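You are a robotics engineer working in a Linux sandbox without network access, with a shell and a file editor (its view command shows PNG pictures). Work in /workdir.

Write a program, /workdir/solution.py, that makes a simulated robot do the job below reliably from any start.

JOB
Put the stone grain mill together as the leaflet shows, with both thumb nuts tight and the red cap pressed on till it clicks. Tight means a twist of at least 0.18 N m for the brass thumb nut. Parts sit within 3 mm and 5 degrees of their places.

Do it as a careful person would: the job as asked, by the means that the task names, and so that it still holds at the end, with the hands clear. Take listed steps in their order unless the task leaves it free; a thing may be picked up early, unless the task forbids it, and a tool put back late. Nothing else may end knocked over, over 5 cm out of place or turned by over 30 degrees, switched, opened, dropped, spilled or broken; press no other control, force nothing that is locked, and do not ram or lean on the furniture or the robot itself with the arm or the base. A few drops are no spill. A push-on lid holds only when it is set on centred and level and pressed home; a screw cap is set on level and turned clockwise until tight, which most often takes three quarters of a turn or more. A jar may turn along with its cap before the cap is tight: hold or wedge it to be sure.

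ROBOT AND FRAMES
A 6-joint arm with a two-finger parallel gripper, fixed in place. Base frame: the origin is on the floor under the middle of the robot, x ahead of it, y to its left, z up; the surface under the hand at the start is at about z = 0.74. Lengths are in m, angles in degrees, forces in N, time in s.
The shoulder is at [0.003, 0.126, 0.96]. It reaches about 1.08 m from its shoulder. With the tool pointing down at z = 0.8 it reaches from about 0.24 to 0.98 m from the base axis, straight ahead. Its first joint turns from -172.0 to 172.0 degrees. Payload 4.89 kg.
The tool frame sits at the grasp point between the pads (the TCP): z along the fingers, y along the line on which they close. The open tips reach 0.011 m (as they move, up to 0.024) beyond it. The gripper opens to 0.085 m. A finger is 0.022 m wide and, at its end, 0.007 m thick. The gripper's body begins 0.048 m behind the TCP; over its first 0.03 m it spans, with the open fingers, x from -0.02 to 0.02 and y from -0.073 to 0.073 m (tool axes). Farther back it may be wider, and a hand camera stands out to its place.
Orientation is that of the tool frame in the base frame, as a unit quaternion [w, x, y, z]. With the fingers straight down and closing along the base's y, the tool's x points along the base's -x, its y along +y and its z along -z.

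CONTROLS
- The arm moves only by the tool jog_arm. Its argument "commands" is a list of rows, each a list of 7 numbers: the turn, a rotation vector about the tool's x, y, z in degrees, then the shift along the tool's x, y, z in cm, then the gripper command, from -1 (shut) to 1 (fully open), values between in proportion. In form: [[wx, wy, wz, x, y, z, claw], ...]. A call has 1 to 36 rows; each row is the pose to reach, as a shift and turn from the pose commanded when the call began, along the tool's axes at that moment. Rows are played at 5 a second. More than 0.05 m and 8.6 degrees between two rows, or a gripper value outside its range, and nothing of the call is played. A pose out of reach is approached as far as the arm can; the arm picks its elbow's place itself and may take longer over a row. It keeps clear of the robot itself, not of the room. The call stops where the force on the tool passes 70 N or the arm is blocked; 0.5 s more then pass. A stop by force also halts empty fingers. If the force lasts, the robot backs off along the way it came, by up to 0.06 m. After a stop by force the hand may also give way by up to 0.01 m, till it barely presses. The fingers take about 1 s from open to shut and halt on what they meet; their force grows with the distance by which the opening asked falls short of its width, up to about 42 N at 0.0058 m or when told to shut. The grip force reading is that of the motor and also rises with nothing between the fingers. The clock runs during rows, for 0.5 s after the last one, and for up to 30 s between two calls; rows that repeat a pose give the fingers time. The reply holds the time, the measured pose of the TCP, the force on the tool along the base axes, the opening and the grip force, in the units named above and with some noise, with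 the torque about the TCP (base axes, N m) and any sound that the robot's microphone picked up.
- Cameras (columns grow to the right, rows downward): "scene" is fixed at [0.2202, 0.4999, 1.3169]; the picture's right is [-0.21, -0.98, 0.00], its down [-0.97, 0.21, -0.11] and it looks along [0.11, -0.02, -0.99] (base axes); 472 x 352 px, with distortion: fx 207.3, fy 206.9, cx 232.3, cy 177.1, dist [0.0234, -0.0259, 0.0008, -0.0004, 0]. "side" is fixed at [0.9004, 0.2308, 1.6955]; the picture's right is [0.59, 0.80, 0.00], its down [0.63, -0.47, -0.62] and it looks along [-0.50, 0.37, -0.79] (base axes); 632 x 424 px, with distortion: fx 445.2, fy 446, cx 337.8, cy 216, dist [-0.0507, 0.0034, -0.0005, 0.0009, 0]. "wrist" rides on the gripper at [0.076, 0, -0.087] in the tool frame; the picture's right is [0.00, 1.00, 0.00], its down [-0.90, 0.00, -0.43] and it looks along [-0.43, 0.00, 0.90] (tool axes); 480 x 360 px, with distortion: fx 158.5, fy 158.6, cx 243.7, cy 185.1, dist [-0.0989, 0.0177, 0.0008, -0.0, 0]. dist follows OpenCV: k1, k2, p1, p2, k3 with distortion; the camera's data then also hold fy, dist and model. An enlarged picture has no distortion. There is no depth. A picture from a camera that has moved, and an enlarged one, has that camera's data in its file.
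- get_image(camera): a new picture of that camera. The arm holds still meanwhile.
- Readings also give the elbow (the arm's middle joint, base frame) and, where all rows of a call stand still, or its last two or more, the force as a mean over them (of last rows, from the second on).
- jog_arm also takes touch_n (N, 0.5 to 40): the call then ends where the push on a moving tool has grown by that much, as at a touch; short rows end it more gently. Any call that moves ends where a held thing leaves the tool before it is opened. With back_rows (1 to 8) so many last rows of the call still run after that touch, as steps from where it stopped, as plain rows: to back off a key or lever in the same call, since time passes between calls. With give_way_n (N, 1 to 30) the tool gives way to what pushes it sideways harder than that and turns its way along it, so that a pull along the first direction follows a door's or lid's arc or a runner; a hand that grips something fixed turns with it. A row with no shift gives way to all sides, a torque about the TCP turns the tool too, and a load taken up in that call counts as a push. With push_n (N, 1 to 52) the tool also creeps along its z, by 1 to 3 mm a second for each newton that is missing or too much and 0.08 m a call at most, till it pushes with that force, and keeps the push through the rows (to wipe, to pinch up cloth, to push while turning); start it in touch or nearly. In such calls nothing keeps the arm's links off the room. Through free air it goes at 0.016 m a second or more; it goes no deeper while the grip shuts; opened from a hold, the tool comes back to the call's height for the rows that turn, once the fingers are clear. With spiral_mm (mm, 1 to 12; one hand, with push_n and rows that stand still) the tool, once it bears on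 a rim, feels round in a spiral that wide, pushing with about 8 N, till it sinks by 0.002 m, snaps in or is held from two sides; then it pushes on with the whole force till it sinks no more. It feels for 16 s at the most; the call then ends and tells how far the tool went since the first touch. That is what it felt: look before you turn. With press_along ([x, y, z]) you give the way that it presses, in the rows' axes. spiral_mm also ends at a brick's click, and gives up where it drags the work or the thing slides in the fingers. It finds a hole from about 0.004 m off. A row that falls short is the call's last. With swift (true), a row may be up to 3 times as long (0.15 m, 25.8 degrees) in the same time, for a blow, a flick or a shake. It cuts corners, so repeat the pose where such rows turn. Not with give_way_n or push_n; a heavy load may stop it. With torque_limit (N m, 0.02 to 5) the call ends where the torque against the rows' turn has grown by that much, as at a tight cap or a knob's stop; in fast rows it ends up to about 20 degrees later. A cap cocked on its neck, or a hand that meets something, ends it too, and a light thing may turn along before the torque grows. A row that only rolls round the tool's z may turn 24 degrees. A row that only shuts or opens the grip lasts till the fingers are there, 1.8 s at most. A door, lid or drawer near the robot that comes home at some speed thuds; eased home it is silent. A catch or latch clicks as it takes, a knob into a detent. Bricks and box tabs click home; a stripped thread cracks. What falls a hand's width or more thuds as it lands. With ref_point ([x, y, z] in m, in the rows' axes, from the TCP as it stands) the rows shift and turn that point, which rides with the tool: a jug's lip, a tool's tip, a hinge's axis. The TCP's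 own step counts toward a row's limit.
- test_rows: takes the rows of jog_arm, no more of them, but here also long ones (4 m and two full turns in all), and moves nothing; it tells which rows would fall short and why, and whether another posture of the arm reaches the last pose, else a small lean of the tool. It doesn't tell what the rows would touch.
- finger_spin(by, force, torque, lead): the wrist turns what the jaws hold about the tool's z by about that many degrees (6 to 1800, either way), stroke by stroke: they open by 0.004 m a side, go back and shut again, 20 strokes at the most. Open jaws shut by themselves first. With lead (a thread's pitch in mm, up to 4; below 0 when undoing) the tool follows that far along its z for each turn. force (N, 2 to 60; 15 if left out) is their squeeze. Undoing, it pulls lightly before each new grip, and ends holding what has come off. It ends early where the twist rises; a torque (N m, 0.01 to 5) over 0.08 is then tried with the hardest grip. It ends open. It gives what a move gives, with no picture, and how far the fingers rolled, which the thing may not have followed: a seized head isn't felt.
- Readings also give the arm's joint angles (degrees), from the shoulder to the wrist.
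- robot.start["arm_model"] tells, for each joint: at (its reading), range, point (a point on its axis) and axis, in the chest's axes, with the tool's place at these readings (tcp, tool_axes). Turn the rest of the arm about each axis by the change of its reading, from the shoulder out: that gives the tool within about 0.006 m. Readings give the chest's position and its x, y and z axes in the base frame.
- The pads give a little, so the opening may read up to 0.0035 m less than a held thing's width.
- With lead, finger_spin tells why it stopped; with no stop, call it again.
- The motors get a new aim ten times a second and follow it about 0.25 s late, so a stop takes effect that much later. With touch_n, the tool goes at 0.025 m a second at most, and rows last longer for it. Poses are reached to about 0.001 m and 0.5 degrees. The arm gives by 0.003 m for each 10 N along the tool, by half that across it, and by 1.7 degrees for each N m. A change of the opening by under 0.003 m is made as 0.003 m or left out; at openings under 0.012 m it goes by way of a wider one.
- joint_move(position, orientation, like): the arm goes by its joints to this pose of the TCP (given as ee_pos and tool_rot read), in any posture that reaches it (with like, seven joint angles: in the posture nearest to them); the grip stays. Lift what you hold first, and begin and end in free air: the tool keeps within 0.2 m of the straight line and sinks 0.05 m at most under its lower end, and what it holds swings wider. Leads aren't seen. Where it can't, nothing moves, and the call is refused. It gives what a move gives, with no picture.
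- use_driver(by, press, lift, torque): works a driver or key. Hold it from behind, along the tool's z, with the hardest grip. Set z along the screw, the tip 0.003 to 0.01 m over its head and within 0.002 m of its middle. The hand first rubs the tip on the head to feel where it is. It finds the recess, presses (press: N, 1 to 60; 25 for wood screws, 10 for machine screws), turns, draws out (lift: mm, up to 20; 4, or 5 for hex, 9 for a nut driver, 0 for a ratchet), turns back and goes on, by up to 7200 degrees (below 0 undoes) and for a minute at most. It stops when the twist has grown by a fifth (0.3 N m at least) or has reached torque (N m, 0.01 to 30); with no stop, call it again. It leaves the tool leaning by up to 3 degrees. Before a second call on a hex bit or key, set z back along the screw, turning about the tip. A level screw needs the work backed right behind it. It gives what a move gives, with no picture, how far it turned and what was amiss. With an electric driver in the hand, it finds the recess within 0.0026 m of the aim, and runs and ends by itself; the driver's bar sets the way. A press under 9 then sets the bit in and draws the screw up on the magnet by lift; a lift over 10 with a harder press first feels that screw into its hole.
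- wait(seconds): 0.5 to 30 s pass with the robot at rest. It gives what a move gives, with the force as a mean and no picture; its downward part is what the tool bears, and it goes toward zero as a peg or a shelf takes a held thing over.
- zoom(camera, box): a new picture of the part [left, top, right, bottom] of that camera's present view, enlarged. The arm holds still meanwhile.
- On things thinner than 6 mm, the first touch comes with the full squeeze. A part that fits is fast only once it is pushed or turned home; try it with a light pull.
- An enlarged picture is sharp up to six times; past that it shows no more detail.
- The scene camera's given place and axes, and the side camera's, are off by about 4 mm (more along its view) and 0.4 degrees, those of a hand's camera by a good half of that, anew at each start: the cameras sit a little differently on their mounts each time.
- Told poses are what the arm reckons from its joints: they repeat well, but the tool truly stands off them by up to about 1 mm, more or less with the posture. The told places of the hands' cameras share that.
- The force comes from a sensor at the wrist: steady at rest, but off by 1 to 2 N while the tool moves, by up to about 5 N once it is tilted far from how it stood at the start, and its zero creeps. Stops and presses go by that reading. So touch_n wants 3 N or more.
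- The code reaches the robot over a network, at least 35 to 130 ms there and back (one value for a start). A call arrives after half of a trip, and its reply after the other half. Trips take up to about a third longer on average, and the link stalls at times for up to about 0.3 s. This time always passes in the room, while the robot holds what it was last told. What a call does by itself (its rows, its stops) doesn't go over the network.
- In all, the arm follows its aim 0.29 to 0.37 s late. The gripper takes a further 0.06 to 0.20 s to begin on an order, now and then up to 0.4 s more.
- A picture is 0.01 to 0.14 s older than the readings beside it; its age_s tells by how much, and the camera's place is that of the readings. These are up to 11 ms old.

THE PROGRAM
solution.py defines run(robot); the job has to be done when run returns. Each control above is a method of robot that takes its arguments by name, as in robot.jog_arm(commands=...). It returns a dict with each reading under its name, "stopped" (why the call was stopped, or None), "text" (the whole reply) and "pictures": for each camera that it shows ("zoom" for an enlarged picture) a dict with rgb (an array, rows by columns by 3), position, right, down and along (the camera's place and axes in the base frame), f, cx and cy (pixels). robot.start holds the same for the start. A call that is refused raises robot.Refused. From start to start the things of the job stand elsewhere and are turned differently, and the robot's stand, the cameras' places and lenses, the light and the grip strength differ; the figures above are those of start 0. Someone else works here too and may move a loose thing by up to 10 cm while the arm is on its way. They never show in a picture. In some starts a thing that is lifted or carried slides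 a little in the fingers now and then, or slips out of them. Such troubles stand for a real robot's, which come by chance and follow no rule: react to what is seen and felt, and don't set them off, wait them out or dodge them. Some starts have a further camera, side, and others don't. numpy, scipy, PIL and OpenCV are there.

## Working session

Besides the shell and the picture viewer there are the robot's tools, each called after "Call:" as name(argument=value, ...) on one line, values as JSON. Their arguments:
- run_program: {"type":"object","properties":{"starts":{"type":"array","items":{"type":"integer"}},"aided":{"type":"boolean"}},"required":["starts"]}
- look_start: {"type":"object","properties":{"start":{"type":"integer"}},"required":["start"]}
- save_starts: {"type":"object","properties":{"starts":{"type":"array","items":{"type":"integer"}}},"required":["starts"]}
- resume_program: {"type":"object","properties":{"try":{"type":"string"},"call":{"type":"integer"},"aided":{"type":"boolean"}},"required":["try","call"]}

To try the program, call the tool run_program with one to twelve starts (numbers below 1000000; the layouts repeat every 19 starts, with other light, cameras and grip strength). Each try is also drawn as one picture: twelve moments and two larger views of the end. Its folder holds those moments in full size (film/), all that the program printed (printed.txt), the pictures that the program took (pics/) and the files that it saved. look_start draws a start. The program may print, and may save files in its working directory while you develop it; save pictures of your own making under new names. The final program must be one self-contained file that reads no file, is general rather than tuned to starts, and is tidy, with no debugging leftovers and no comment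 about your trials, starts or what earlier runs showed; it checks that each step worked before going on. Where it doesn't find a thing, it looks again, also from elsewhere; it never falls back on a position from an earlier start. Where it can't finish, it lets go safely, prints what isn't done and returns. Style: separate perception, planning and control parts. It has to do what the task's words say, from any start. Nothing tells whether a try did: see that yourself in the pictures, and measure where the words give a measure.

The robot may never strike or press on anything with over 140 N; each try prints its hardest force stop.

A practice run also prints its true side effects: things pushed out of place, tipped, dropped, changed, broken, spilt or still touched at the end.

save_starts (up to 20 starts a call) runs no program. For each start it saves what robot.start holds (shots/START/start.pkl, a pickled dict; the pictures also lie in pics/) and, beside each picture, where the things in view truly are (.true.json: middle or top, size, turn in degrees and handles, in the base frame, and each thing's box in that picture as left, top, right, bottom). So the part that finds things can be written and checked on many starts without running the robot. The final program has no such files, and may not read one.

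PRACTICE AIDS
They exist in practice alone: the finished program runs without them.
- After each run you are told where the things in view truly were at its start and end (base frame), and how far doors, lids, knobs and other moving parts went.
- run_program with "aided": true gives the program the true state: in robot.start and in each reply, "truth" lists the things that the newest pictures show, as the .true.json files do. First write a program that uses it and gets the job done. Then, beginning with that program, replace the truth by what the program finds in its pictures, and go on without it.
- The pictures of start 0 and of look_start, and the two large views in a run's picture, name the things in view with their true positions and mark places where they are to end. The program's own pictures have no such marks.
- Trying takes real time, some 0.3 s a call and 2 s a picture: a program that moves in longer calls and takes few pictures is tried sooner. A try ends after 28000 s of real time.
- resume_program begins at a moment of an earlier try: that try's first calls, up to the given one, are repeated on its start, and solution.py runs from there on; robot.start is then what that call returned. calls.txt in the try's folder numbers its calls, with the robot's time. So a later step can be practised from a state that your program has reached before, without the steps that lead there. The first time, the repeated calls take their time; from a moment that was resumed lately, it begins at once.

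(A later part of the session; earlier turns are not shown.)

```bash
cd /workdir; cat src/e_scene.py src/f_kinematics.py
```

```text
# ======================================================================================
# Perception: what stands where
# ======================================================================================

class Thing:
    """Something in the room. Its pose is kept relative to what bears it: the room (None), the stand or the arm.

    A missing thing keeps the pose in which it was last known. One that has tumbled may lie anyhow.
    """

    def __init__(self, model, pose=None):
        self.model, self.local, self.bearer, self.missing, self.tumbled = model, pose, None, pose is None, False

    @property
    def pose(self):
        return self.local if self.bearer is None else self.bearer.pose @ self.local

    @property
    def middle(self):
        return carry(self.pose, self.model.body.middle)

    @property
    def skin(self):
        return carry(self.pose, self.model.body.skin(6 * MM))

    def put(self, pose, bearer=None):
        self.local, self.bearer, self.missing = pose if bearer is None else inv(bearer.pose) @ pose, bearer, False

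    def lose(self):
        self.put(self.pose)
        self.missing, self.tumbled = True, self.model is not STAND


def solids_of(things):
    return [(thing.model.body, thing.pose) for thing in things]


class Find(namedtuple("Find", "model pose edges paint shown")):
    """A fitted pose, how well the pictures bear out its edges and its paints, and what share of it they show."""

    @property
    def sure(self):
        return self.edges > 0.5 and self.paint > 0.25 and self.shown > (0.1 if self.model is STAND else 0.2)

    @property
    def score(self):
        return np.nan_to_num(self.edges) + 0.3 * self.paint


def best_of(finds):
    return max(finds, key=lambda find: find.score)


def level_pivot(model, pose):
    """The frame in the middle of a model that has the room's axes."""
    return inv(pose) @ shift(*carry(pose, model.body.middle))


def examine(model, pose, views, spreads, reach=0.0, pivot=None, others=()):
    """Fit a model with the first of the spreads, or with a later, looser one that does clearly better."""
    pivot = level_pivot(model, pose) if pivot is None else pivot
    best, support = None, np.nan
    for spread in spreads:
        fitted, edges = fit(model, pose, views, spread, reach, pivot, others)
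        if best is None or edges > support + 0.025:
            best, support = fitted, edges
    shown = max(len(Sighting(view, model, best, others)) for view in views) / sum(len(edge[0]) for edge in model.edges)
    return Find(model, best, support, paint_support(model, best, views, others), shown)


def improve(find, views, spread, changes, pivot=None, others=()):
    """Fit anew after each of some changes to a find's pose, for as long as one of them does clearly better."""
    for _ in range(3):
        frame = level_pivot(find.model, find.pose) if pivot is None else pivot
        best = best_of([examine(find.model, find.pose @ frame @ change @ inv(frame), views, [spread], 3 * MM, pivot,
                                others) for change in changes])
        if best.score < find.score + 0.02 or best.shown < 0.6 * find.shown:
            break
        find = best
    return find


class Grip:
    """Keeps track of how a part sits between the pads, where it may slide and swing."""

    FREE, CLOSE = leeway(2, 0.7, 4, 1, 5, 1), leeway(0.7, 0.7, 0.3, 0.4, 0.5, 0.7)
    SLIDES = [*[shift(z=z * MM) for z in (3, 7, 12)], *[turn("y", angle) for angle in (5, -5, 12, -12, 20, -20)]]

    def __init__(self, thing, tool, width):
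        self.thing, self.seen, self.edges = thing, None, 0.0
        self.pinch = shift(z=tip_reach(width) - 5 * MM) @ turn("y", np.arcsin(-tool[2, 0]) / DEGREE)

    @property
    def sights(self):
        """The (point, radius) balls that have to be pictured."""
        if self.thing.model is SPINDLE:
            return [(carry(self.thing.pose, z * MM * UP), 30 * MM) for z in (14, 155)]
        return [(self.thing.middle, self.thing.model.body.radius + 10 * MM)]

    def update(self, views, others):
        """Correct the part's pose; whether it has slid since the last look. If it isn't seen, it has tumbled."""
        thing, pivot = self.thing, inv(self.thing.local) @ self.pinch
        tool, slid = thing.bearer.pose, False
        find = free = examine(thing.model, thing.pose, views, [self.FREE], 6 * MM, pivot, others)
        if self.seen is not None:
            find = examine(thing.model, tool @ self.seen, views, [self.CLOSE], 0.0, pivot, others)
        if not find.edges > max(0.45, self.edges - 0.06, free.edges - 0.08):
            free = improve(free, views, self.FREE, self.SLIDES, pivot, others)
            find = find if find.edges > free.edges - 0.08 else free
        thing.tumbled = not find.edges > 0.38
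        if thing.tumbled:
            return True
        if self.seen is not None:
            sightings = [Sighting(view, thing.model, find.pose) for view in views]
            slid = any(len(seen) and seen.apart(find.pose, tool @ self.seen) > 0.9 * MM for seen in sightings)
        if slid:
            thing.local = inv(tool) @ find.pose @ inv(self.seen) @ thing.local
        self.seen, self.edges = inv(tool) @ find.pose, find.edges
        thing.put(fit(thing.model, thing.pose, views, self.CLOSE, 2 * MM, pivot, others)[0], thing.bearer)
        return slid


class Scene:
    """The things of the job, as last seen."""

    RESTING = leeway(4, 4, 0.8, 0.3, 0.3, 5), leeway(4, 4, 4, 4, 4, 5)
    TWISTS = [turn("z", 4), turn("z", -4)]
    TILTS = [*[turn(axis, angle) for axis in "xy" for angle in (12, -12)], shift(z=6 * MM), shift(z=-6 * MM), *TWISTS]
    # Turns by which a part may be mistaken from afar.
    LOOKALIKES = {SPINDLE: (22, 45, 67), RUNNER: range(15, 180, 15)}
    # Heights above the board, in mm, at which a fallen part is looked for: anywhere, and on the mill.
    LOW_LIFTS, HIGH_LIFTS = (0, -12, 10, 20, 32), (62, 72, 82, 101, 120, 132, 146, 166, 184)

    def __init__(self):
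        self.camera = Camera()
        self.fixtures = self.board, self.table, self.leaflet = Thing(BOARD), Thing(TABLE), Thing(LEAFLET)
        self.board.local = shift(z=TABLE_HEIGHT + 11 * MM)
        self.stand, self.holder = Thing(STAND), Thing(HOLDER)
        self.parts = [Thing(model) for model in (DRAWER, BUSH, BED, SPINDLE, RING, RUNNER, CASING, HOPPER,
                                                 SLEEVE, SLEEVE, BRIDGE, NUT, NUT, CRANK, CAP)]
        self.drawer = self.parts[0]

    @property
    def ground(self):
        return self.board.pose[2, 3]

    @property
    def loose(self):
        """The things that stand by themselves, found or not."""
        return [thing for thing in (self.stand, self.holder, *self.parts) if thing.bearer is None]

    @property
    def missing(self):
        return [thing for thing in self.loose if thing.missing]

    @property
    def mill(self):
        return [self.stand, *[part for part in self.parts if part.bearer is self.stand]]

    def fitted(self, model):
        return next(thing for thing in self.mill if thing.model is model)

    def standing(self, *without):
        """Everything with a known place that isn't in the hand."""
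        return [thing for thing in (*self.fixtures, self.stand, self.holder, *self.parts)
                if thing.bearer in (None, self.stand) and not (thing.bearer or thing).missing and thing not in without]

    def hiding(self, *without):
        return solids_of(self.standing(self.board, self.table, *without))

    def find_board(self, views, base):
        """Look for the board all round the robot's base. Its y is made to point away from the robot."""
        mosaic = Mosaic(views, base[:2] - 1.1, base[:2] + 1.1, self.ground, cell=6 * MM)
        find = best_of([examine(BOARD, pose, views, [leeway(10, 10, 3, 0, 0, 3)], 10 * MM)
                        for pose in mosaic.likely_poses(BOARD, 0, 4)])
        if find.edges > 0.45 and find.paint > 0.3:
            self._set_board(max(BOARD.turned(find.pose), key=lambda pose: pose[:3, 1] @ (pose[:3, 3] - base)))

    def _set_board(self, pose):
        self.board.put(pose)
        self.table.put(pose)

    def refit_board(self, views, z_spread):
        """Correct the board's pose, and take its colour as the measure for all others."""
        self._set_board(fit(BOARD, self.board.pose, views, leeway(8, 8, z_spread, 0, 0, 2), 10 * MM)[0])
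        points = carry(self.board.pose, grid(spaced(-0.4, 0.4, 0.02), spaced(-0.15, 0.15, 0.02), [0]))
        colours = [view.sample(view.pixels(points))[view.shows(points)] for view in views]
        self.camera.board_colour = np.median(np.vstack(colours), axis=0)

    def find_leaflet(self, views):
        behind, yaw = carry(self.board.pose, np.array([0, 0.3, -7 * MM])), heading(self.board.pose)
        mosaic = Mosaic(views, behind[:2] - 0.7, behind[:2] + 0.7, behind[2], cell=5 * MM)
        find = best_of([examine(LEAFLET, pose, views, [leeway(12, 12, 2, 0, 0, 5)], 15 * MM)
                        for pose in mosaic.likely_poses(LEAFLET, 0, 12, (yaw - 40, yaw + 40))])
        if find.edges > 0.6:
            self.leaflet.put(find.pose)

    def calibrate(self, views):
        """Find the camera's true place, the stand's front and the board's height from views all round the stand."""
        for reach in (8 * MM, 0.0):
            pose, _ = fit(STAND, self.stand.pose, views, leeway(6, 6, 6, 0.1, 0.1, 2), reach, camera=self.camera)
            find = best_of([examine(STAND, pose @ turn("z", yaw), views, [leeway(2, 2, 2, 0.1, 0.1, 1)])
                            for yaw in (0, 180)])
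            self.stand.put(find.pose)
        if find.sure:
            self._set_board(shift(z=find.pose[2, 3] - self.ground) @ self.board.pose)
        self.stand.missing = not find.sure

    def search(self, views, things, near=None):
        """Look for missing things near a point, or all over the board."""
        corners = carry(self.board.pose, grid([-0.5, 0.5], [-0.22, 0.3], [0])) if near is None else [near]
        margin = 0.0 if near is None else 0.22
        patches = [(np.min(corners, axis=0) - margin, np.max(corners, axis=0) + margin, self.LOW_LIFTS)]
        if not self.stand.missing and any(thing.tumbled for thing in things):
            patches.append((self.stand.middle - 0.12, self.stand.middle + 0.12, self.HIGH_LIFTS))
        mosaics = [(Mosaic(views, low[:2], high[:2], self.ground), lifts) for low, high, lifts in patches]
        kinds = {thing.model: thing for thing in sorted(things, key=lambda thing: thing.tumbled)}
        finds = [find for thing in kinds.values() for find in self._finds(thing, self._guesses(thing, mosaics), views)]
        for find in sorted(finds, key=lambda find: -find.score):
            wanted = [thing for thing in things if thing.missing and thing.model is find.model]
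            if wanted and find.sure and self._is_possible(find):
                wanted[0].put(find.pose)

    def _guesses(self, thing, mosaics):
        """Poses in which a missing thing may be: where the mosaics suggest it, and where it was or has fallen."""
        model, poses = thing.model, []
        rests = range(len(model.rests)) if thing.tumbled or model is CRANK else [0]
        if model is SPINDLE and not self.holder.missing:
            poses += [self.holder.pose @ shift(z=4 * MM) @ turn("z", yaw) for yaw in (0, *self.LOOKALIKES[SPINDLE])]
        if thing.tumbled:
            poses += [pose for mosaic, lifts in mosaics for lift in lifts for rest in rests
                      for pose in mosaic.likely_poses(model, rest, 2 if lift else 5, lift=lift * MM)]
        elif not poses:
            poses += [pose for rest in rests for pose in mosaics[0][0].likely_poses(model, rest, 5)]
        if thing.local is None:
            return poses
        if model is STAND:
            poses = [pose @ turn("z", 180 * (pose[:3, 0] @ thing.pose[:3, 0] < 0)) for pose in poses]
        heights = spaced(0, 0.23, 6 * MM) + self.ground - thing.pose[2, 3] if thing.tumbled else [0]
        return poses + [shift(z=height) @ thing.pose for height in heights]

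    def _finds(self, thing, poses, views):
        def hiding(pose):
            borne = [(part.model.body, pose @ part.local) for part in self.parts if part.bearer is thing]
            return borne + self.hiding(self.holder)

        finds = [examine(thing.model, pose, views, self.RESTING, 4 * MM, others=hiding(pose)) for pose in poses]
        if thing.tumbled:
            likely = sorted((find for find in finds if find.shown > 0.2 and self._is_possible(find, 8 * MM)),
                            key=lambda find: -find.score)[:4]
            finds += [improve(find, views, self.RESTING[1], self.TILTS, others=hiding(None)) for find in likely]
        return finds

    def _is_possible(self, find, slack=0.0):
        """Whether a find rests on something and is clear of what is known; the holder's holes may take a part."""
        points, borne = carry(find.pose, find.model.body.skin(5 * MM)), False
        for thing in self.standing():
            gaps = thing.model.body.distance(points, 0.02, thing.pose) + slack
            borne |= gaps.min() < 9 * MM + 2 * slack
            sunk = np.mean(gaps < (-5 * MM if thing in self.fixtures else 0)) > 0.03
            twin = norm(thing.middle - points.mean(axis=0)) < 8 * MM
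            if (sunk or twin) and not (thing is self.holder and find.model in (SPINDLE, CRANK)):
                return False
        return borne

    def confirm(self, thing, views):
        """Correct the pose of a loose thing from close views; it counts as missing if they don't show it there."""
        model, others = thing.model, self.hiding(thing, self.holder)
        turns = [about(model.body.middle, turn("z", yaw)) for yaw in self.LOOKALIKES.get(model, ())]
        turns += [model.flip] if thing.tumbled and model in (BUSH, NUT, CAP) else []
        find = examine(model, thing.pose, views, self.RESTING, 6 * MM, others=others)
        if thing.tumbled or not find.edges > 0.56:
            find = improve(find, views, self.RESTING[1], self.TILTS if thing.tumbled else self.TWISTS, others=others)
        find = best_of([find, *[examine(model, find.pose @ change, views, self.RESTING, others=others)
                                for change in turns]])
        thing.missing = not (find.edges > 0.5 and find.paint > 0.1)
        if not thing.missing:
            thing.put(find.pose)
        return not thing.missing

    def review(self, view, around):
        """Whether a view bears out the loose things near a point; any that it should show and doesn't is missing."""
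        near = [thing for thing in self.loose
                if not thing.missing and norm((thing.middle - around)[:2]) < 0.22 and thing is not self.holder]
        for thing in near:
            find = examine(thing.model, thing.pose, [view], [leeway(2, 2, 1, 0.3, 0.3, 2)], 3 * MM,
                           others=self.hiding(thing, self.holder))
            thing.missing = find.shown > (0.15 if thing is self.stand else 0.4) and find.score < 0.42
        return not any(thing.missing for thing in near)

    def confirm_stand(self, wide, close):
        """Correct the stand's pose from a wide view and close ones; it counts as missing if they don't show it."""
        stand, spread = self.stand, leeway(3, 3, 0.5, 0.05, 0.05, 2)
        level, others = shift(*stand.pose[:2, 3], self.ground) @ turn("z", heading(stand.pose)), self.hiding(stand)
        find = examine(STAND, level, [wide, *close], [spread], others=others)
        if not find.edges > 0.56:
            rough = examine(STAND, level, [wide], [leeway(6, 6, 0.5, 0.05, 0.05, 4)], 12 * MM, others=others)
            find = best_of([find, examine(STAND, rough.pose, [wide, *close], [spread], others=others)])
            find = improve(find, [wide, *close], spread, self.TWISTS, others=others)
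        stand.missing = not find.edges > 0.4
        if not stand.missing:
            stand.put(find.pose)
        return not stand.missing

    def refine_guide(self, part, views):
        """Correct the pose of a fitted part within the play that it has."""
        spread = leeway(0.6, 0.6, 0.5, 0.3, 0.3, 4) if part.model is SPINDLE else leeway(0.7, 0.7, 0.5, 0.1, 0.1, 0)
        find = examine(part.model, part.pose, views, [spread], 4 * MM, SAME, self.hiding(part))
        if find.edges > 0.4:
            part.put(find.pose, self.stand)

    def find_fitted(self, part, views, way):
        """The best fit for a part on the mill, which is tried as it was left and shifted along its way in."""
        spread = leeway(0.4, 2, 0.1, 0.05, 0.05, 0.2) if part is self.drawer else leeway(1.5, 1.5, 2, 1, 1, 2)
        others, shifts = self.hiding(part), [shift(*offset * MM * way) for offset in (4, -4, 10, -10)]
        find = examine(part.model, part.pose, views, [spread], 3 * MM, SAME, others)
        return improve(find, views, spread, shifts, SAME, others)


# ======================================================================================
# Planning: the arm's joints and what the arm has to keep clear of
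# ======================================================================================

class Kinematics:
    """The arm's joints: the base turn, three parallel joints, and the two joints of the wrist."""

    COMFORT = np.array([[-100, 118], [-50, 100], [14, 152], [45, 225], [25, 155], [-168, 168]])
    # The robot's mast stands behind the arm: base turns, and how far the upper arm may lean back at them.
    MAST = (20, 26, 70, 100, 118), (-50, -13, -12, -3, 5)

    def __init__(self, start):
        model = start["arm_model"]
        used = [0, 1, 3, 4, 5, 6]
        points, axes = np.array(model["point"])[used], np.array(model["axis"])[used]
        self.root = points[0] + np.array(start["chest position"])
        self.upper, self.fore = norm(np.cross(np.diff(points[1:4], axis=0), axes[1]), axis=1)
        self.wrist = abs((points[5] - points[4]) @ axes[4])
        self.aside = (points[4] - points[0]) @ axes[1]
        self.tool = (np.array(model["tcp"]) - points[4]) @ axes[5]

    @staticmethod
    def _axes(base):
        zero = np.zeros_like(base)
        return np.stack([np.cos(base), np.sin(base), zero], -1), np.stack([-np.sin(base), np.cos(base), zero], -1)

    def chain(self, joints):
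        """Tool poses, and points along the forearm and wrist, for rows of joint angles."""
        base, lift, elbow, pitch, swing, roll = np.transpose(joints) * DEGREE
        out, side = self._axes(base)

        def leaning(angle):
            return np.sin(angle)[:, None] * out + np.cos(angle)[:, None] * UP

        links = [self.root + self.upper * leaning(lift) + share * self.fore * leaning(lift + elbow)
                 for share in np.linspace(0, 1, 7)]
        links += [links[-1] + share * self.aside * side for share in (0.5, 1, 1.2)]
        link = leaning(lift + elbow - pitch + np.pi / 2)
        links += [links[-2] + share * self.wrist * link for share in (0.5, 1)]
        z = np.cos(swing)[:, None] * side + np.sin(swing)[:, None] * leaning(lift + elbow - pitch + np.pi)
        x = -np.cos(roll)[:, None] * link - np.sin(roll)[:, None] * np.cross(z, link)
        poses = np.tile(SAME, (len(base), 1, 1))
        poses[:, :3] = np.stack([x, np.cross(z, x), z, links[-1] + self.tool * z], -1)
        return poses, np.stack(links, 1)

    def solve(self, poses):
        """Joint angles (elbow up) for a stack of tool poses; NaN where out of reach."""
        poses = np.asarray(poses)
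        x, z = poses[:, :3, 0], poses[:, :3, 2]
        centre = poses[:, :3, 3] - self.tool * z - self.root
        with np.errstate(invalid="ignore"):
            base = np.arctan2(centre[:, 1], centre[:, 0]) - np.arcsin(self.aside / norm(centre[:, :2], axis=1))
            out, side = self._axes(base)
            swing = np.arccos(np.sum(z * side, axis=1))
            slope = np.pi / 2 - np.arctan2(np.sum(z * out, axis=1), -z[:, 2])
            link = np.sin(slope)[:, None] * out + np.cos(slope)[:, None] * UP
            centre = centre - self.wrist * link
            ahead, above = np.sum(centre * out, axis=1), centre[:, 2]
            squares = ahead ** 2 + above ** 2 - self.upper ** 2 - self.fore ** 2
            elbow = np.arccos(squares / (2 * self.upper * self.fore))
        lift = np.arctan2(ahead, above) - np.arctan2(self.fore * np.sin(elbow), self.upper + self.fore * np.cos(elbow))
        roll = np.arctan2(-np.sum(x * np.cross(z, link), axis=1), -np.sum(x * link, axis=1))
        return np.stack([base, lift, elbow, lift + elbow + np.pi / 2 - slope, swing, roll], -1) / DEGREE

    def strain(self, joints):
        """A cost for each row of joint angles: small in the middle of their ranges, infinite outside."""
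        base, lift, elbow, pitch = joints.T[:4]
        tucked = 152 - 0.7 * (lift + elbow - pitch - 30) - elbow
        slack = np.c_[np.minimum(joints - self.COMFORT[:, 0], self.COMFORT[:, 1] - joints),
                      2 * (lift - np.interp(base, *self.MAST)), 2 * tucked]
        cost = 0.5 * np.sum(np.maximum(1 - slack / 20, 0) ** 2, axis=1)
        return np.where((slack >= 0).all(axis=1), cost, np.inf)

    def sweep(self, first, last):
        """Tool poses, close enough to be rows of a move, as the joints turn evenly from one pose to another,
        but for the upper arm leaning forward where it passes the mast."""
        ends = self.solve([first, last])
        count = int(np.abs(ends[1] - ends[0]).max() / 7) + 1
        while True:
            joints = np.linspace(*ends, count + 1)
            lean = np.maximum(np.interp(joints[:, 0], *self.MAST) + 0.5 - joints[:, 1], 0)
            joints[:, [1, 3]] += np.maximum(lean - np.linspace(lean[0], lean[-1], count + 1), 0)[:, None]
            poses = self.chain(joints)[0]
            steps = np.array([step_between(*pair) for pair in zip(poses, poses[1:])])
            excess = max(norm(steps[:, :3], axis=1).max() / 0.025, norm(steps[:, 3:], axis=1).max() / (7.5 * DEGREE))
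            if excess <= 1:
                return list(poses[1:])
            count = int(count * excess) + 1


AMPLE, LINK_RADIUS = 10 * MM, 65 * MM


def gaps_to(things, points, margins):
    """For each set of points and each thing: how far the points stay beyond their margins, up to AMPLE."""
    gaps = np.full((len(points), len(things)), AMPLE)
    matters = np.max(margins) + AMPLE
    spread = components(SAME, points)
    low, high = spread.min(axis=2).T - matters, spread.max(axis=2).T + matters
    for index, (body, pose) in enumerate(solids_of(things)):
        middle, half = carry(pose, body.middle), np.abs(pose[:3, :3]) @ (body.high - body.middle)
        near = ((low < middle + half) & (high > middle - half)).all(axis=1)
        if near.any():
            gaps[near, index] = np.minimum((body.distance(points[near], matters, pose) - margins).min(axis=1), AMPLE)
    return gaps


@lru_cache(maxsize=100)
def hand_probes(opening):
    """Points on the hand, denser towards the fingertips, and the margin that each has to keep."""
    body = hand_body(opening)
    fine, coarse = body.skin(4 * MM), body.skin(11 * MM)
    points = np.vstack([fine[fine[:, 2] > 0], coarse[coarse[:, 2] <= 0]])
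    return points, 0.5 * MM + 0.03 * (body.high[2] - points[:, 2] - 10 * MM).clip(0)
```

```bash
cd /workdir; sed -n 1,330p src/g_planner.py
```

```text
# ======================================================================================
# Planning: the leaflet's steps, and how to hold each part and get it to its place
# ======================================================================================

class Step(namedtuple("Step", "model x y z entry guide drop", defaults=(STAND, 0))):
    """One step of the leaflet, in mm in the stand's frame: the part and its place, the height at which it first
    meets the mill, the part that guides it there, and how far above its place it has to be let go."""

    @property
    def place(self):
        return shift(self.x * MM, self.y * MM, self.z * MM)

    @property
    def focus(self):
        """The middle of what has to be seen to line the part up."""
        heights = {DRAWER: 40, BUSH: PLATE, BED: PLATE, SPINDLE: 73, CASING: PLATE, HOPPER: 119, BRIDGE: POST_TOP}
        return np.array([self.x, -70 if self.model is DRAWER else 0, heights.get(self.model, self.entry - 10)]) * MM

    @property
    def radius(self):
        return {DRAWER: 60, BUSH: 40, BED: 60, CASING: 70, HOPPER: 65, BRIDGE: 85}.get(self.model, 25) * MM

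    @property
    def way_out(self):
        return np.array([0.0, -1.0, 0.0]) if self.model is DRAWER else UP

    def way_left(self, local):
        """How far a part, at a pose in the stand's frame, still has to go along its way in."""
        return (local - self.place)[:3, 3] @ self.way_out

    def takes(self, local):
        """Whether a part is in its place, or so far along its way in that it can be pushed or screwed home."""
        miss = min((step_between(self.place, pose) for pose in self.model.turned(local, 2)),
                   key=lambda step: norm(step[3:]))
        most = {DRAWER: 80, NUT: 12, CAP: 7}.get(self.model, 0) * MM
        left = np.clip(miss[:3] @ self.way_out, 0, most)
        # A part that isn't home yet may hang a little; one on the spindle is turned as the spindle is.
        play = 1 + 2 * (left > 5 * MM)
        turned = norm(miss[3:5] if self.guide is SPINDLE else miss[3:])
        return norm(miss[:3] - left * self.way_out) < 3 * MM * play and turned < 5 * DEGREE * play


SPINDLE_TOP = 222
STEPS = (
    Step(DRAWER, 0, -25, 8, PLATE),
    Step(BUSH, 0, 0, 48, PLATE),
    Step(BED, 0, 0, 62, 74),
    Step(SPINDLE, 0, 0, 54, 82, BUSH),
    Step(RING, 0, 0, 74, SPINDLE_TOP, SPINDLE, 9.5),
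    Step(RUNNER, 0, 0, 83, SPINDLE_TOP, SPINDLE),
    Step(CASING, 0, 0, 62, SPINDLE_TOP),
    Step(HOPPER, 0, 0, 114, SPINDLE_TOP, CASING),
    *[Step(SLEEVE, x, 0, 122, POST_TOP) for x in POSTS],
    Step(BRIDGE, 0, 0, 172, SPINDLE_TOP),
    *[Step(NUT, x, 0, 184, POST_TOP, STAND, 7.5) for x in POSTS],
    Step(CRANK, 0, 0, 184, SPINDLE_TOP, SPINDLE),
    Step(CAP, 0, 0, 213.5, SPINDLE_TOP, SPINDLE, 2),
)
# How far from home the flour catcher is let go, and how far out its front is level with the stand's.
DRAWER_LET_GO, DRAWER_MOUTH = 37 * MM, 88.2 * MM
DRAWER_CORNER = np.array([34, 43.2, 0]) * MM


def drawer_entry(home):
    """Poses that bring the flour catcher's front into its narrow opening: one lower corner goes in first,
    is laid on the floor and then against the wall, and the rest is swung in after it."""
    stages = ((-2.5, -6, 2.5, 4.5, 4), (-2.5, 3, 2.5, 4.5, 4), (-2.5, 3, -0.8, 4.5, 4), (-2.5, 4.2, -0.8, 0, 4),
              (1.8, 4.2, -0.5, 0, 4), (1.8, 4.2, -0.5, 0, 0), (0, 10, 0.8, 0, 0), (0, 7, 0.8, 0, 0))
    return [home @ shift(x * MM, y * MM - DRAWER_MOUTH, z * MM) @
            about(DRAWER_CORNER, turn("z", yaw) @ turn("x", pitch)) for x, y, z, pitch, yaw in stages]


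class Hold:
    """Where the pads take a part, in mm in its frame: from above and closing along y, but turned by yaw and roll.

    Their corners may reach `depth` below the centre and, for a part that lies on its side, `aside` beside it.
    """

    def __init__(self, x, y, z, width, depth, yaw=0, roll=0, aside=None, cost=0.0):
        self.at = shift(x * MM, y * MM, z * MM) @ turn("z", yaw) @ turn("x", roll)
        self.width, self.depth, self.aside = width * MM, depth * MM, aside and aside * MM
        self.cost = cost + 0.3 * bool(aside)
        self.wide = min(self.width + 13 * MM, OPEN)
        self.loose = min(self.width + 9 * MM, OPEN)

    @property
    def leans(self):
        if self.aside:
            return 35, -35, 45, -45, 55, -55, 70, -70, 85, -85
        return 0, 8, -8, 16, -16, 25, -25, 32, -38, 40, 48

    def grips(self, lean):
        """The two tool poses, in the part's frame, that take it with a lean about the line of closing."""
        sin, cos = abs(np.sin(lean * DEGREE)), np.cos(lean * DEGREE)
        across = np.linspace(-1, 1, 45) * PAD_HALF_WIDTH
        inset = (self.depth - sin * (PAD_HALF_WIDTH - across)) / cos
        if self.aside:
            inset = np.minimum(inset, (self.aside - cos * (PAD_HALF_WIDTH + across)) / sin)
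        best = np.argmax(np.minimum(inset, PAD_HALF_WIDTH - np.abs(across)) - 0.01 * np.abs(across))
        anchor = shift(np.sign(lean) * across[best], 0, inset[best] - tip_reach(self.width))
        return [self.at @ turn("z", yaw) @ turn("y", 180 + lean) @ anchor for yaw in (0, 180)]

    def centred(self, pose, tool):
        """The pose that a part takes as the fingers close on it."""
        return shift(*-carry(inv(tool) @ pose, self.at[:3, 3])[1] * tool[:3, 1]) @ pose


def small_holds(z, width, depth, aside, depth_reversed):
    """Holds across a small round part: for when it stands, lies on its side, or stands on its head."""
    return [Hold(0, 0, z + 0.5, width, depth), Hold(0, 0, z, width, depth, aside=aside),
            Hold(0, 0, z, width, depth_reversed, roll=180, aside=aside)]


HOLDS = {
    STAND: [Hold(x, 0, 108, 17.8, 12, yaw) for x in POSTS for yaw in (0, 90)],
    DRAWER: [Hold(0, -31, 24, 67.4, 14, yaw=90), Hold(0, 41.5, 29, 3.4, 7, cost=0.6),
             *[Hold(x, 0, 29, 3.4, 7, yaw=90, cost=0.6) for x in (32, -32)]],
    BUSH: small_holds(20, 28, 5, 12, 4.5),
    BED: [Hold(0, 0, 12, 59.6, 6.5), *[Hold(0, 0, 12, 71.6, 6.5, yaw, cost=0.1) for yaw in (90, 55, 125)]],
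    SPINDLE: [Hold(0, 0, 145, 9.8, 14),
              *[Hold(0, 0, z, 9.8, 14, aside=4, cost=abs(z - 110) / 100) for z in (110, 145, 75, 45)]],
    RING: [Hold(0, 0, 6.2, 24.8, 4.8), Hold(0, 0, 5.5, 24.8, 4, aside=11)],
    RUNNER: [Hold(0, 0, 26, 28.8, 6.5, yaw) for yaw in (0, 45, 90, 135)],
    CASING: [Hold(0, 44.75, 50, 10, 8), Hold(0, 44.75, 50, 10, 8, aside=30)],
    HOPPER: [Hold(0, 49, 47, 3, 6), Hold(0, 49, 47, 3, 6, aside=30)],
    SLEEVE: [Hold(0, 0, 41, 17.8, 9), Hold(0, 0, 38, 17.8, 10, aside=7.4)],
    BRIDGE: [Hold(0, 0, 7, 28, 5), Hold(45, 0, 7, 28, 5, cost=0.6)],
    NUT: small_holds(9.5, 27.6, 5, 12, 4),
    CRANK: [Hold(24, 0, 24, 15.8, 5), Hold(89, 0, 50, 25.2, 14, yaw=90, aside=11),
            *[Hold(x, 0, 24, 6, depth, roll=roll, cost=cost)
              for x, depth, cost in ((55, 8, 0.1), (35, 8, 0.05), (55, 2, 0.7)) for roll in (90, -90)]],
    CAP: small_holds(7.5, 23.8, 5, 10, 5),
}


@lru_cache(maxsize=None)
def grips_for(model):
    """(cost, hold, tool pose in the part's frame) for all the ways to take a part, the handiest first."""
    options = []
    for hold in HOLDS[model]:
        sides = (0,) if model.period < 360 and not hold.at[:2, 3].any() else (0, 0.3 * (model is DRAWER))
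        options += [(hold.cost + side + max(lean / 100, -lean / 50), hold, grip)
                    for lean in hold.leans for side, grip in zip(sides, hold.grips(lean))
                    if model.body.distance(carry(grip, hand_probes(hold.loose)[0])).min() >= 0]
    return sorted(options, key=lambda option: option[0])


# The poses in which a part may be let go, the moves from there that lead back out into free air,
# the things that the part has to keep off on that way, and the holds that mustn't be used.
Seat = namedtuple("Seat", "poses way avoid barred", defaults=((),))
# A tool pose, its cost, and the loose parts that stand in its way.
Reach = namedtuple("Reach", "cost tool blockers")
# How a part gets to a seat: its pose as the hold sees it, and the tool poses in which it is taken and let go.
Transfer = namedtuple("Transfer", "cost hold pose take give blockers")
OUT_OF_REACH = Reach(np.inf, None, [])


def upwards(height):
    return [shift(z=z) for z in spaced(0, height, 25 * MM)]


class Planner:
    """Chooses grips and places that the arm can reach and that keep clear of the scene."""

    # How high the hand waits over a part that it is to take, and a part over the mouth of its seat.
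    HOVER, STANDOFF = 50 * MM, 18 * MM

    def __init__(self, kinematics, scene, arm):
        self.kinematics, self.scene, self.arm = kinematics, scene, arm
        # The poses through which the stand has yet to be slid.
        self.stand_way = []

    def seat(self, step):
        """The seat for a step; if its guide isn't the stand, right on the axis of the guide's top."""
        place, guide = self.scene.stand.pose @ step.place, self.scene.fitted(step.guide)
        if guide.model is not STAND:
            top = carry(guide.pose, guide.model.height * UP)
            place = shift(*top[:2], place[2, 3]) @ turn("z", heading(place))
        if guide.model is SPINDLE:
            place = place @ turn("z", (heading(guide.pose) - heading(place) + 45) % 90 - 45)
        avoid = self.scene.standing(self.scene.board, *self.scene.mill)
        if step.model is DRAWER:
            inside = place @ shift(0, -DRAWER_LET_GO, 0.8 * MM)
            way = [inside, *drawer_entry(place)[::2][::-1], inside @ shift(0, -58 * MM, self.HOVER)]
            return Seat([inside], [pose @ inv(inside) for pose in way], avoid)
        rise = (step.entry - step.z - step.drop) * MM + self.STANDOFF
        return Seat(step.model.turned(place @ shift(z=step.drop * MM)), upwards(rise), avoid)

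    def _best(self, tools, way, checks):
        """The best of some tool poses. Each check names points on the tool, their margins and things to keep off."""
        tools = np.array([tool for tool in tools if abs(tool[2, 1]) < 0.25 and tool[2, 2] < -0.5])
        if not len(tools):
            return OUT_OF_REACH
        poses = np.array([move @ tools for move in way]).swapaxes(0, 1)
        joints = self.kinematics.solve(poses.reshape(-1, 4, 4)).reshape(len(tools), len(way), 6)
        costs = self.kinematics.strain(joints.reshape(-1, 6)).reshape(len(tools), -1).max(axis=1)
        costs += 0.1 * angle_between(tools[:, :3, 0], self.arm.pose[:3, 0]).clip(0, 45) / 45
        costs += 2 * np.abs(tools[:, 2, 1])
        best = OUT_OF_REACH
        for index in np.argsort(costs + 1e-4 * np.abs(joints[:, 0, 5])):
            cost, blockers = costs[index], []
            if not cost < best.cost - 0.01:
                break
            links = self.kinematics.chain(joints[index])[1], LINK_RADIUS, self.scene.standing()
            for points, margins, things in [*checks, links]:
                if cost < best.cost - 0.01:
                    points = points if points.ndim == 3 else carry(poses[index], points)
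                    gaps = gaps_to(things, points, margins).min(axis=0)
                    blockers += [thing for thing, gap in zip(things, gaps) if gap < 0 and thing not in blockers]
                    cost += 0.3 * np.sum((1 - gaps / AMPLE).clip(0, 1.2) ** 2) + 2 * np.sum(gaps < 0)
                if any(thing.bearer or thing not in self.scene.parts for thing in blockers):
                    cost = np.inf
            if cost < best.cost - 0.01:
                best = Reach(cost, tools[index], blockers)
        return best

    def taking(self, thing, hold, grip):
        others = self.scene.standing(thing)
        return self._best([pose @ grip for pose in thing.model.turned(thing.pose)], upwards(self.HOVER),
                          [(*hand_probes(hold.width), others), (*hand_probes(hold.wide), others)])

    def giving(self, thing, hold, grip, seat):
        others = self.scene.standing(thing)
        part = carry(inv(grip), thing.model.body.skin(6 * MM)), 2 * MM, [t for t in seat.avoid if t is not thing]
        return self._best([pose @ grip for pose in seat.poses], seat.way,
                          [(*hand_probes(hold.width), others), (*hand_probes(hold.loose), others), part])

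    def delivery(self, held, hold, seat):
        """The tool pose that brings a held part, as it now sits, into a seat; None if there is none."""
        reach = self.giving(held, hold, inv(held.local), seat)
        return None if reach.blockers else reach.tool

    def transfer(self, thing, seat):
        """The best way to take a thing so that it can be put in the seat; None if there is none."""
        best, least = None, np.inf
        for penalty, hold, grip in grips_for(thing.model):
            if penalty < least and hold not in seat.barred:
                take = self.taking(thing, hold, grip)
                give = self.giving(thing, hold, grip, seat) if penalty + take.cost < least else OUT_OF_REACH
                if penalty + take.cost + give.cost < least:
                    least = penalty + take.cost + give.cost
                    best = Transfer(least, hold, take.tool @ inv(grip), take.tool, give.tool,
                                    take.blockers + give.blockers)
        return best

    def pushing(self, step):
        """The tool pose in which the shut fingertips rest against the knob of the flour catcher when it is home."""
        knob = self.scene.stand.pose @ step.place @ shift(0, -62 * MM, 18.5 * MM)
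        tools = [knob @ grip for grip in Hold(0, -11, 0, 0, 5, yaw=90).grips(0)]
        start = shift(*-(step.way_left(self.scene.drawer.local) + 6 * MM) * knob[:3, 1])
        others = self.scene.standing(self.scene.drawer)
        return self._best(tools, [SAME, start, shift(z=self.HOVER) @ start], [(*hand_probes(0), others)]).tool

    def over(self, pose, hold, part=None, room=25 * MM):
        """The upright tool pose in which the fingers take a hold on a round part; None if out of reach."""
        tools = [shift(*pose[:3, 3]) @ turn("z", yaw) @ hold.grips(0)[0] for yaw in range(0, 360, 10)]
        return self._best(tools, upwards(room), [(*hand_probes(hold.wide), self.scene.standing(part))]).tool

    def stand_suits(self, pose):
        """Whether, with the stand in that pose, the flour catcher can be slid in and both nuts can be turned."""
        stand, here = self.scene.stand, self.scene.stand.pose
        stand.put(pose)
        seat = self.seat(STEPS[0])
        drawer = (self.giving(self.scene.drawer, hold, grip, seat).tool for _, hold, grip in grips_for(DRAWER)[:6])
        nuts = (self.over(pose @ step.place, HOLDS[NUT][0], room=50 * MM) for step in STEPS if step.model is NUT)
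        suits = any(tool is not None for tool in drawer) and all(tool is not None for tool in nuts)
        stand.put(here)
        return suits

    def _stand_fits(self, way):
        """Whether the stand, on a way, stays on the board and keeps off what can't be moved."""
        scene, board = self.scene, inv(self.scene.board.pose)
        bounds = np.maximum(np.abs(board @ scene.stand.pose)[:2, 3] + MM, BOARD.body.high[:2] - 70 * MM)
        fixed = scene.standing(scene.board, scene.stand, *scene.parts)
        return ((np.abs(board @ way[-1])[:2, 3] < bounds).all()
                and gaps_to(fixed, carry(np.array(way), STAND.body.skin(15 * MM)), 3 * MM).min() >= 0)

    def _stand_seat(self, way):
        """The seat for sliding the stand along a way, if possible by the post that has farther to go, as the stand
        may turn between the fingers; None if it can't be slid there."""
        stand = self.scene.stand
        holds = sorted(HOLDS[STAND], key=lambda hold: norm(((way[-1] - stand.pose) @ hold.at)[:3, 3]))
        moves, avoid = [pose @ inv(way[-1]) for pose in way[::-1]], self.scene.standing(self.scene.board, stand)
        seats = [Seat(way[-1:], moves, avoid, barred) for barred in (holds[:2], holds[2:])]
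        return next((seat for seat in seats if self.transfer(stand, seat)), None)

    def stand_stage(self):
        """The seat for the next stage of the stand's way to the nearest pose that suits it well; or None."""
        here, counts = self.scene.stand.pose, (-10, -7, -5, -3, -2, -1, 0, 1, 2, 3, 5, 7, 10)
        for x, y, yaw in sorted(grid(counts, counts, counts), key=norm):
            goal = here @ shift(14 * MM * x, 14 * MM * y) @ turn("z", 7 * yaw)
            way = straight(here, goal, 15 * MM, 7.5)
            if len(way) > 1 and self._stand_fits(way) and all(map(self.stand_suits, way[-2:])):
                seat = self._stand_seat(way[:3])
                if seat:
                    self.stand_way = way
                    return seat
        return None

    def _in_the_way(self, thing):
        """What a waiting part has to keep off: the other things, and the ways of the stand and the flour catcher."""
        things = self.scene.standing(self.scene.board, thing) + [Thing(STAND, pose) for pose in self.stand_way]
        if self.scene.drawer.bearer is not self.scene.stand and thing.model is not DRAWER:
            things.append(Thing(CORRIDOR, [self.scene.stand.pose, *self.stand_way][-1]))
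        return things

    def free_spots(self, thing):
        """Places on the board where a part may wait: roomy, near it and easy to reach."""
        radius, avoid = thing.model.body.radius, self._in_the_way(thing)
        inside = BOARD.body.high[:2] - 0.6 * radius - 10 * MM
        spots = carry(self.scene.board.pose, grid(*[spaced(-half, half, 0.02) for half in inside], [0]))
        room = np.min([body.distance(spots + 10 * MM * UP, 0.2, pose)
                       for body, pose in solids_of(other for other in avoid if other is not self.scene.table)], axis=0)
        merit = np.minimum(room - radius, 0.05) - 0.03 * norm(spots - thing.middle, axis=1)
        merit -= 0.15 * np.abs(norm((spots - self.kinematics.root)[:, :2], axis=1) - 0.58)
        for _ in range(8):
            spot = spots[np.argmax(merit)]
            merit[norm(spots - spot, axis=1) < 0.05] = -np.inf
            yield spot

    def parkings(self, thing):
        """Seats in which a part may wait: upright ones first, then those in which it lies on its side."""
        model, holder, avoid = thing.model, self.scene.holder, self._in_the_way(thing)
        yaws = [turn("z", yaw) for yaw in range(0, 360, 15)]
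        top_heavy = model in (SPINDLE, CRANK)
        if top_heavy and not holder.missing:
            hole = holder.pose @ shift(56.2 * MM * (model is CRANK), 0, 4 * MM)
            # The crank tips over in its hole unless its arm lies along the holder.
```

```bash
cd /workdir; sed -n 331,500p src/g_planner.py; cat src/h_arm.py
```

```text
            poses = [hole @ yaw for yaw in yaws if model is SPINDLE or abs(yaw[0, 0]) > 0.8]
            yield Seat(poses, upwards(16 * MM + self.STANDOFF),
                       [other for other in avoid if other is not holder])
        upright = [] if top_heavy else [SAME]
        on_side = [pose for rest in model.rests if abs(rest[2, 2]) < 0.1 for pose in model.turned(rest, 90)]
        for rests in (upright, on_side):
            rests = [shift(*-carry(rest, model.body.middle) * [1, 1, 0]) @ rest for rest in rests]
            for spot in self.free_spots(thing) if rests else ():
                yield Seat([shift(*spot) @ yaw @ rest for yaw in yaws for rest in rests], upwards(25 * MM), avoid)

    def detour(self, thing, goal=None, depth=2):
        """A part and a waiting place for it: the first move that gets a thing out of the way or, if a goal is given,
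        to where it can be taken on to that goal. None if there is none."""
        parkings, blockers = list(self.parkings(thing)), []
        for parking in parkings:
            there = self.transfer(thing, parking)
            blockers += there.blockers if there else []
            if not there or there.blockers:
                continue
            if not goal:
                return thing, parking
            lies = parking.poses[0][2, 2] < 0.5
            goals = [goal, parkings[0]] if lies else [goal]
            singles = [parking._replace(poses=[pose]) for pose in parking.poses]
            for seat in singles if lies or thing.model.period else [parking]:
                there = self.transfer(thing, seat)
                if there and not there.blockers and self._leads_on(thing, seat.poses[0], goals):
                    return thing, seat
        return self.detour(blockers[0], None, depth - 1) if blockers and depth else None

    def _leads_on(self, thing, pose, goals):
        here, thing.local = thing.local, pose
        onward = [self.transfer(thing, goal) for goal in goals]
        thing.local = here
        return any(transfer and (transfer.cost < 3 or transfer.blockers) for transfer in onward)

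    def way_clear(self, held):
        """The two shifts that get a held part off what it is in or over: out of the stand's opening, and up."""
        scene, skin, stand = self.scene, held.skin, self.scene.stand.pose
        x, y, z = components(inv(stand), skin) / MM
        inside = y[(np.abs(x) < 36) & (y < 19) & (z < 46)].max(initial=-np.inf) + 74
        if held.model is DRAWER and inside > 0:
            return -inside * MM * stand[:3, 1], self.HOVER * UP
        points = np.vstack([thing.skin for thing in scene.mill])
        below = ((points > skin.min(axis=0)) & (points < skin.max(axis=0)))[:, :2].all(axis=1)
        top = points[below, 2].max(initial=scene.ground)
        return 0 * UP, max(top + self.STANDOFF - skin[:, 2].min(), self.HOVER) * UP


# ======================================================================================
# Planning: routes through free air, and places to look from
# ======================================================================================

class Router:
    """Finds ways and viewpoints for the hand with what it holds."""

    FLIGHT = 90 * MM

    def __init__(self, kinematics, scene, arm):
        self.kinematics, self.scene, self.arm = kinematics, scene, arm

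    @property
    def load(self):
        return [part for part in self.scene.parts if part.bearer is self.arm]

    def probes(self):
        """Points on the hand and its load, in the tool frame, and the margin that each has to keep."""
        points, margins = hand_probes(round(self.arm.width / MM) * MM)
        for part in self.load:
            skin = carry(part.local, part.model.body.skin(8 * MM))
            points, margins = np.vstack([points, skin]), np.r_[margins, np.full(len(skin), MM)]
        return points, margins

    def headroom(self, tool):
        """How high above the board the hand and its load are in a pose."""
        return carry(tool, self.probes()[0])[:, 2].min() - self.scene.ground

    def _gaps(self, poses):
        things, (points, margins) = self.scene.standing(), self.probes()
        links = self.kinematics.chain(self.kinematics.solve(poses))[1]
        return np.minimum(gaps_to(things, carry(poses, points), margins), gaps_to(things, links, LINK_RADIUS))

    def reachable(self, poses):
        return np.isfinite(self.kinematics.strain(self.kinematics.solve(poses)))

    def within_reach(self, offset):
        """As much of a shift from the tool's pose as the arm can make."""
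        shares = np.linspace(1, 0, 11)
        reached = self.reachable([shift(*share * offset) @ self.arm.pose for share in shares])
        return offset * (shares[np.argmax(reached)] if reached.any() else 0.3)

    def _is_clear(self, rows, needed):
        return self.reachable(rows)[1:].all() and (self._gaps(np.array(rows)) > needed).all()

    def _way_up(self, pose, level, needed):
        """Rows from a pose up to a level: straight up if that is clear and in reach, else slanted; or None."""
        rise, inwards = level - self.headroom(pose), unit((self.kinematics.root - pose[:3, 3]) * [1, 1, 0])
        if rise <= 0:
            return [pose]
        for aside in [0 * UP, *[carry(turn("z", yaw), 0.06 * inwards) for yaw in range(0, 360, 45)]]:
            tops = np.array([shift(*rise * UP + aside + pull * inwards) @ pose
                             for pull in sorted(spaced(-0.3, 0.3, 0.015), key=abs)])
            for top in tops[self.reachable(tops)][:1]:
                rows = [pose, *self.kinematics.sweep(pose, top)]
                if self._is_clear(rows, needed):
                    return rows
        return None

    def route(self, goal):
        """Rows that lead the tool clear of everything to above the goal, and rows that lead down to it; or None."""
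        start = self.arm.pose
        ends = np.array([start, goal])
        if np.isnan(self.kinematics.solve(ends)).any():
            return None
        near = norm((start - goal)[:2, 3]) < 0.12 and angle_between(start[:3, 0], goal[:3, 0]) < 30
        levels = [-1, max(map(self.headroom, ends))] * bool(near) + list(self.FLIGHT + 0.04 * np.arange(8))
        for clearance in (AMPLE, 4 * MM):
            needed = np.minimum(self._gaps(ends).min(axis=0), clearance) - 2 * MM
            for level in levels:
                up = self._way_up(start, level, needed)
                down = up and self._way_up(goal, level, needed)
                across = down and self.kinematics.sweep(up[-1], down[-1])
                if across and self._is_clear([up[-1], *across], needed):
                    return up[1:] + up[1:][-1:] + across, down[-2::-1]
        return None

    def over_spot(self, held, spots):
        """A tool pose in which a part hangs over one of some spots, however it sits in the fingers; or None."""
        tools = (shift(*spot + (held.model.body.radius + 30 * MM) * UP) @ turn("z", yaw) @ shift(*-held.middle) @
                 self.arm.pose for spot in spots for yaw in (0, 45, -45, 90, -90, 180))
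        return next((tool for tool in tools if self.reachable([tool])[0] and self._is_clear([tool], 5 * MM)), None)

    def viewpoint(self, target, height, way, down):
        """A tool pose from whose camera the target lies along about that way, with `down` down in the picture."""
        outwards = unit((target - self.kinematics.root) * [1, 1, 0])
        for pull in (0, 0.15, 0.3, 0.5, 0.75, 1.1):
            z = unit(way + pull * outwards)
            y = unit(np.cross(down, z))
            for roll in (0, 20, -20, 45, -45, 90, -90):
                pose = np.eye(4)
                pose[:3, :3] = np.c_[np.cross(y, z), y, z]
                pose = pose @ turn("z", roll) @ turn("y", 9)
                pose[:3, 3] = target + z * height / z[2] - pose[:3, :3] @ CAMERA_IN_HAND
                if self.reachable([pose])[0] and self._is_clear([pose], 5 * MM):
                    return pose
        return None

    def outlooks(self, tool, thing, focus, radius):
        """Up to two poses near a tool pose, turned like it and apart from each other, that show a thing's focus."""
        offsets = np.array([[reach * np.cos(angle), reach * np.sin(angle), rise] for rise in (0.005, 0.04, 0.09, 0.17)
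                            for reach, count in ((0, 1), (0.025, 8), (0.055, 8), (0.095, 8), (0.15, 8))
                            for angle in np.linspace(0, 2 * np.pi, count, endpoint=False)])
        poses = np.array([shift(*offset) @ tool for offset in offsets])
        usable = self.reachable(poses)
        if usable.any():
            usable[usable] = self._gaps(poses[usable]).min(axis=1) > 3 * MM
        points = carry(thing.pose, np.vstack([edge[0] for edge in thing.model.edges]))
        points = points[norm(points - focus, axis=1) < radius][::2]
        merit = np.full(len(poses), -np.inf)
        for index in np.flatnonzero(usable):
            eye, along = (poses[index] @ LENS)[:3, [3, 2]].T
            bodies = [(hand_body(self.arm.width), poses[index]), *self.scene.hiding(self.scene.holder),
                      *[(part.model.body, poses[index] @ part.local) for part in self.load]]
            hidden = np.any([body.hides(carry(inv(at), points), carry(inv(at), eye)) for body, at in bodies], axis=0)
            aside = angle_between(focus - eye, along)
            merit[index] = 1 - hidden.mean() - 1.5 * norm(offsets[index]) - max(aside - 36, 0) / 20
        best = np.argmax(merit)
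        sight = unit(focus - carry(poses[best], CAMERA_IN_HAND))
        second = merit + 6 * np.minimum(norm(np.cross(offsets - offsets[best], sight), axis=1), 0.045)
        return [poses[index] for index in dict.fromkeys((np.argmax(second), best)) if usable[index]]


# ======================================================================================
# Control: the arm and its camera
# ======================================================================================

class Setback(Exception):
    """Something didn't work, though it may on another try."""


class Dropped(Setback):
    """The held part has left the fingers."""


class Arm:
    """Follows poses. It keeps the latest readings, the pose last commanded and the opening last asked."""

    # The smallest shift and turn that the arm makes along and about the tool's axes.
    NOTCH, TURN_NOTCH = 0.78 * MM, 0.45 * DEGREE

    def __init__(self, robot):
        self.robot, self.reading = robot, robot.start
        self.aim, self.opening, self.loaded, self.clicked = self.pose, OPEN, False, False
        self.lens = robot.start["pictures"]["wrist"]
        self.mount = inv(self.pose) @ camera_pose(self.lens)

    @property
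    def pose(self):
        pose = shift(*self.reading["ee_pos"])
        pose[:3, :3] = Rotation.from_quat(np.roll(self.reading["tool_rot"], -1)).as_matrix()
        return pose

    @property
    def width(self):
        return self.reading["grip_width"]

    @property
    def force(self):
        return np.array(self.reading.get("mean force", self.reading["ft_force"]))

    def _call(self, control, **arguments):
        try:
            return getattr(self.robot, control)(**arguments)
        except self.robot.Refused as refusal:
            raise Setback(f"the robot refused a call: {refusal}") from refusal

    def _row(self, pose):
        step = step_between(self.aim, pose)
        return [*(step[3:] / DEGREE).tolist(), *(step[:3] * 100).tolist(), float(2 * self.opening / OPEN - 1)]

    def follow(self, poses, rest=2, **guard):
        """Move through the poses and rest there for some rows; False if the move was stopped on the way."""
        for first in range(0, len(poses), 36 - rest):
            rows = poses[first:first + 36 - rest]
            rows += rows[-1:] * (rest if first + len(rows) == len(poses) else 0)
            self.reading = self._call("jog_arm", commands=[self._row(pose) for pose in rows], **guard)
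            self.clicked |= any(sound in self.reading["text"] for sound in ("click", "snap"))
            stop = self.reading["stopped"] or ""
            arrived = not stop and norm((self.pose - rows[-1])[:3, 3]) < 0.02
            self.aim = rows[-1] if arrived else self.pose
            if self.loaded and ("left the tool" in stop or self.width < 1.5 * MM):
                raise Dropped("the part has slipped out of the fingers")
            if not arrived:
                return False
        return True

    def glide(self, goal, gap=0.03, **options):
        return self.follow(straight(self.aim, goal, gap), **options)

    def slide(self, offset, gap=15 * MM, **options):
        return self.glide(shift(*offset) @ self.aim, gap, **options)

    def trim(self, goal, point):
        """From very near the goal, bring a point that rides with the tool as close to its place as the arm can."""
        for may_turn in (True, False, False):
            turning = np.round(step_between(self.pose, goal)[3:] / self.TURN_NOTCH) * self.TURN_NOTCH * may_turn
            miss = carry(inv(self.pose) @ goal, point) - carry(nudge([0, 0, 0, *turning]), point)
            step = np.r_[np.round(miss / self.NOTCH) * self.NOTCH, turning]
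            if not step.any():
                break
            self.follow([self.aim @ nudge(step)])
        self.aim = self.pose

    def set_opening(self, opening):
        if opening != self.opening:
            self.opening, self.loaded = opening, False
            self.follow([self.aim], rest=4)

    def spin(self, **turning):
        """Turn what is between the fingers, stroke by stroke; why that ended early, if it did."""
        self.reading = self._call("finger_spin", **turning)
        self.aim, self.opening = self.pose, min(self.width, OPEN)
        return self.reading["stopped"]

    def picture(self, point, radius):
        """An enlarged picture from the hand's camera that takes in a ball around the point."""
        x, y, depth = carry(inv(self.pose @ self.mount), point)
        half = max(radius / max(depth, 0.03), 0.19) * np.array([4 / 3, 1])
        corners = np.array([x, y]) / max(depth, 0.03) + [-half, half]
        squares = np.minimum(np.sum(corners ** 2, axis=1, keepdims=True), 4)
        corners *= 1 + self.lens["dist"][0] * squares + self.lens["dist"][1] * squares ** 2
        low, high = corners * self.lens["f"] + [self.lens["cx"], self.lens["cy"]]
        size = np.array(self.lens["rgb"].shape[1::-1])
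        span = np.minimum(high - low, size)
        low = np.clip(low, 0, size - span)
        box = np.r_[low, low + span].astype(int).tolist()
        picture = self._call("zoom", camera="wrist", box=box)["pictures"]["zoom"]
        # The camera's place is reckoned from the TCP's, so that the two agree in every posture.
        return {**picture, "position": self.pose[:3, 3] - camera_pose(picture)[:3, :3] @ inv(self.mount)[:3, 3]}
```

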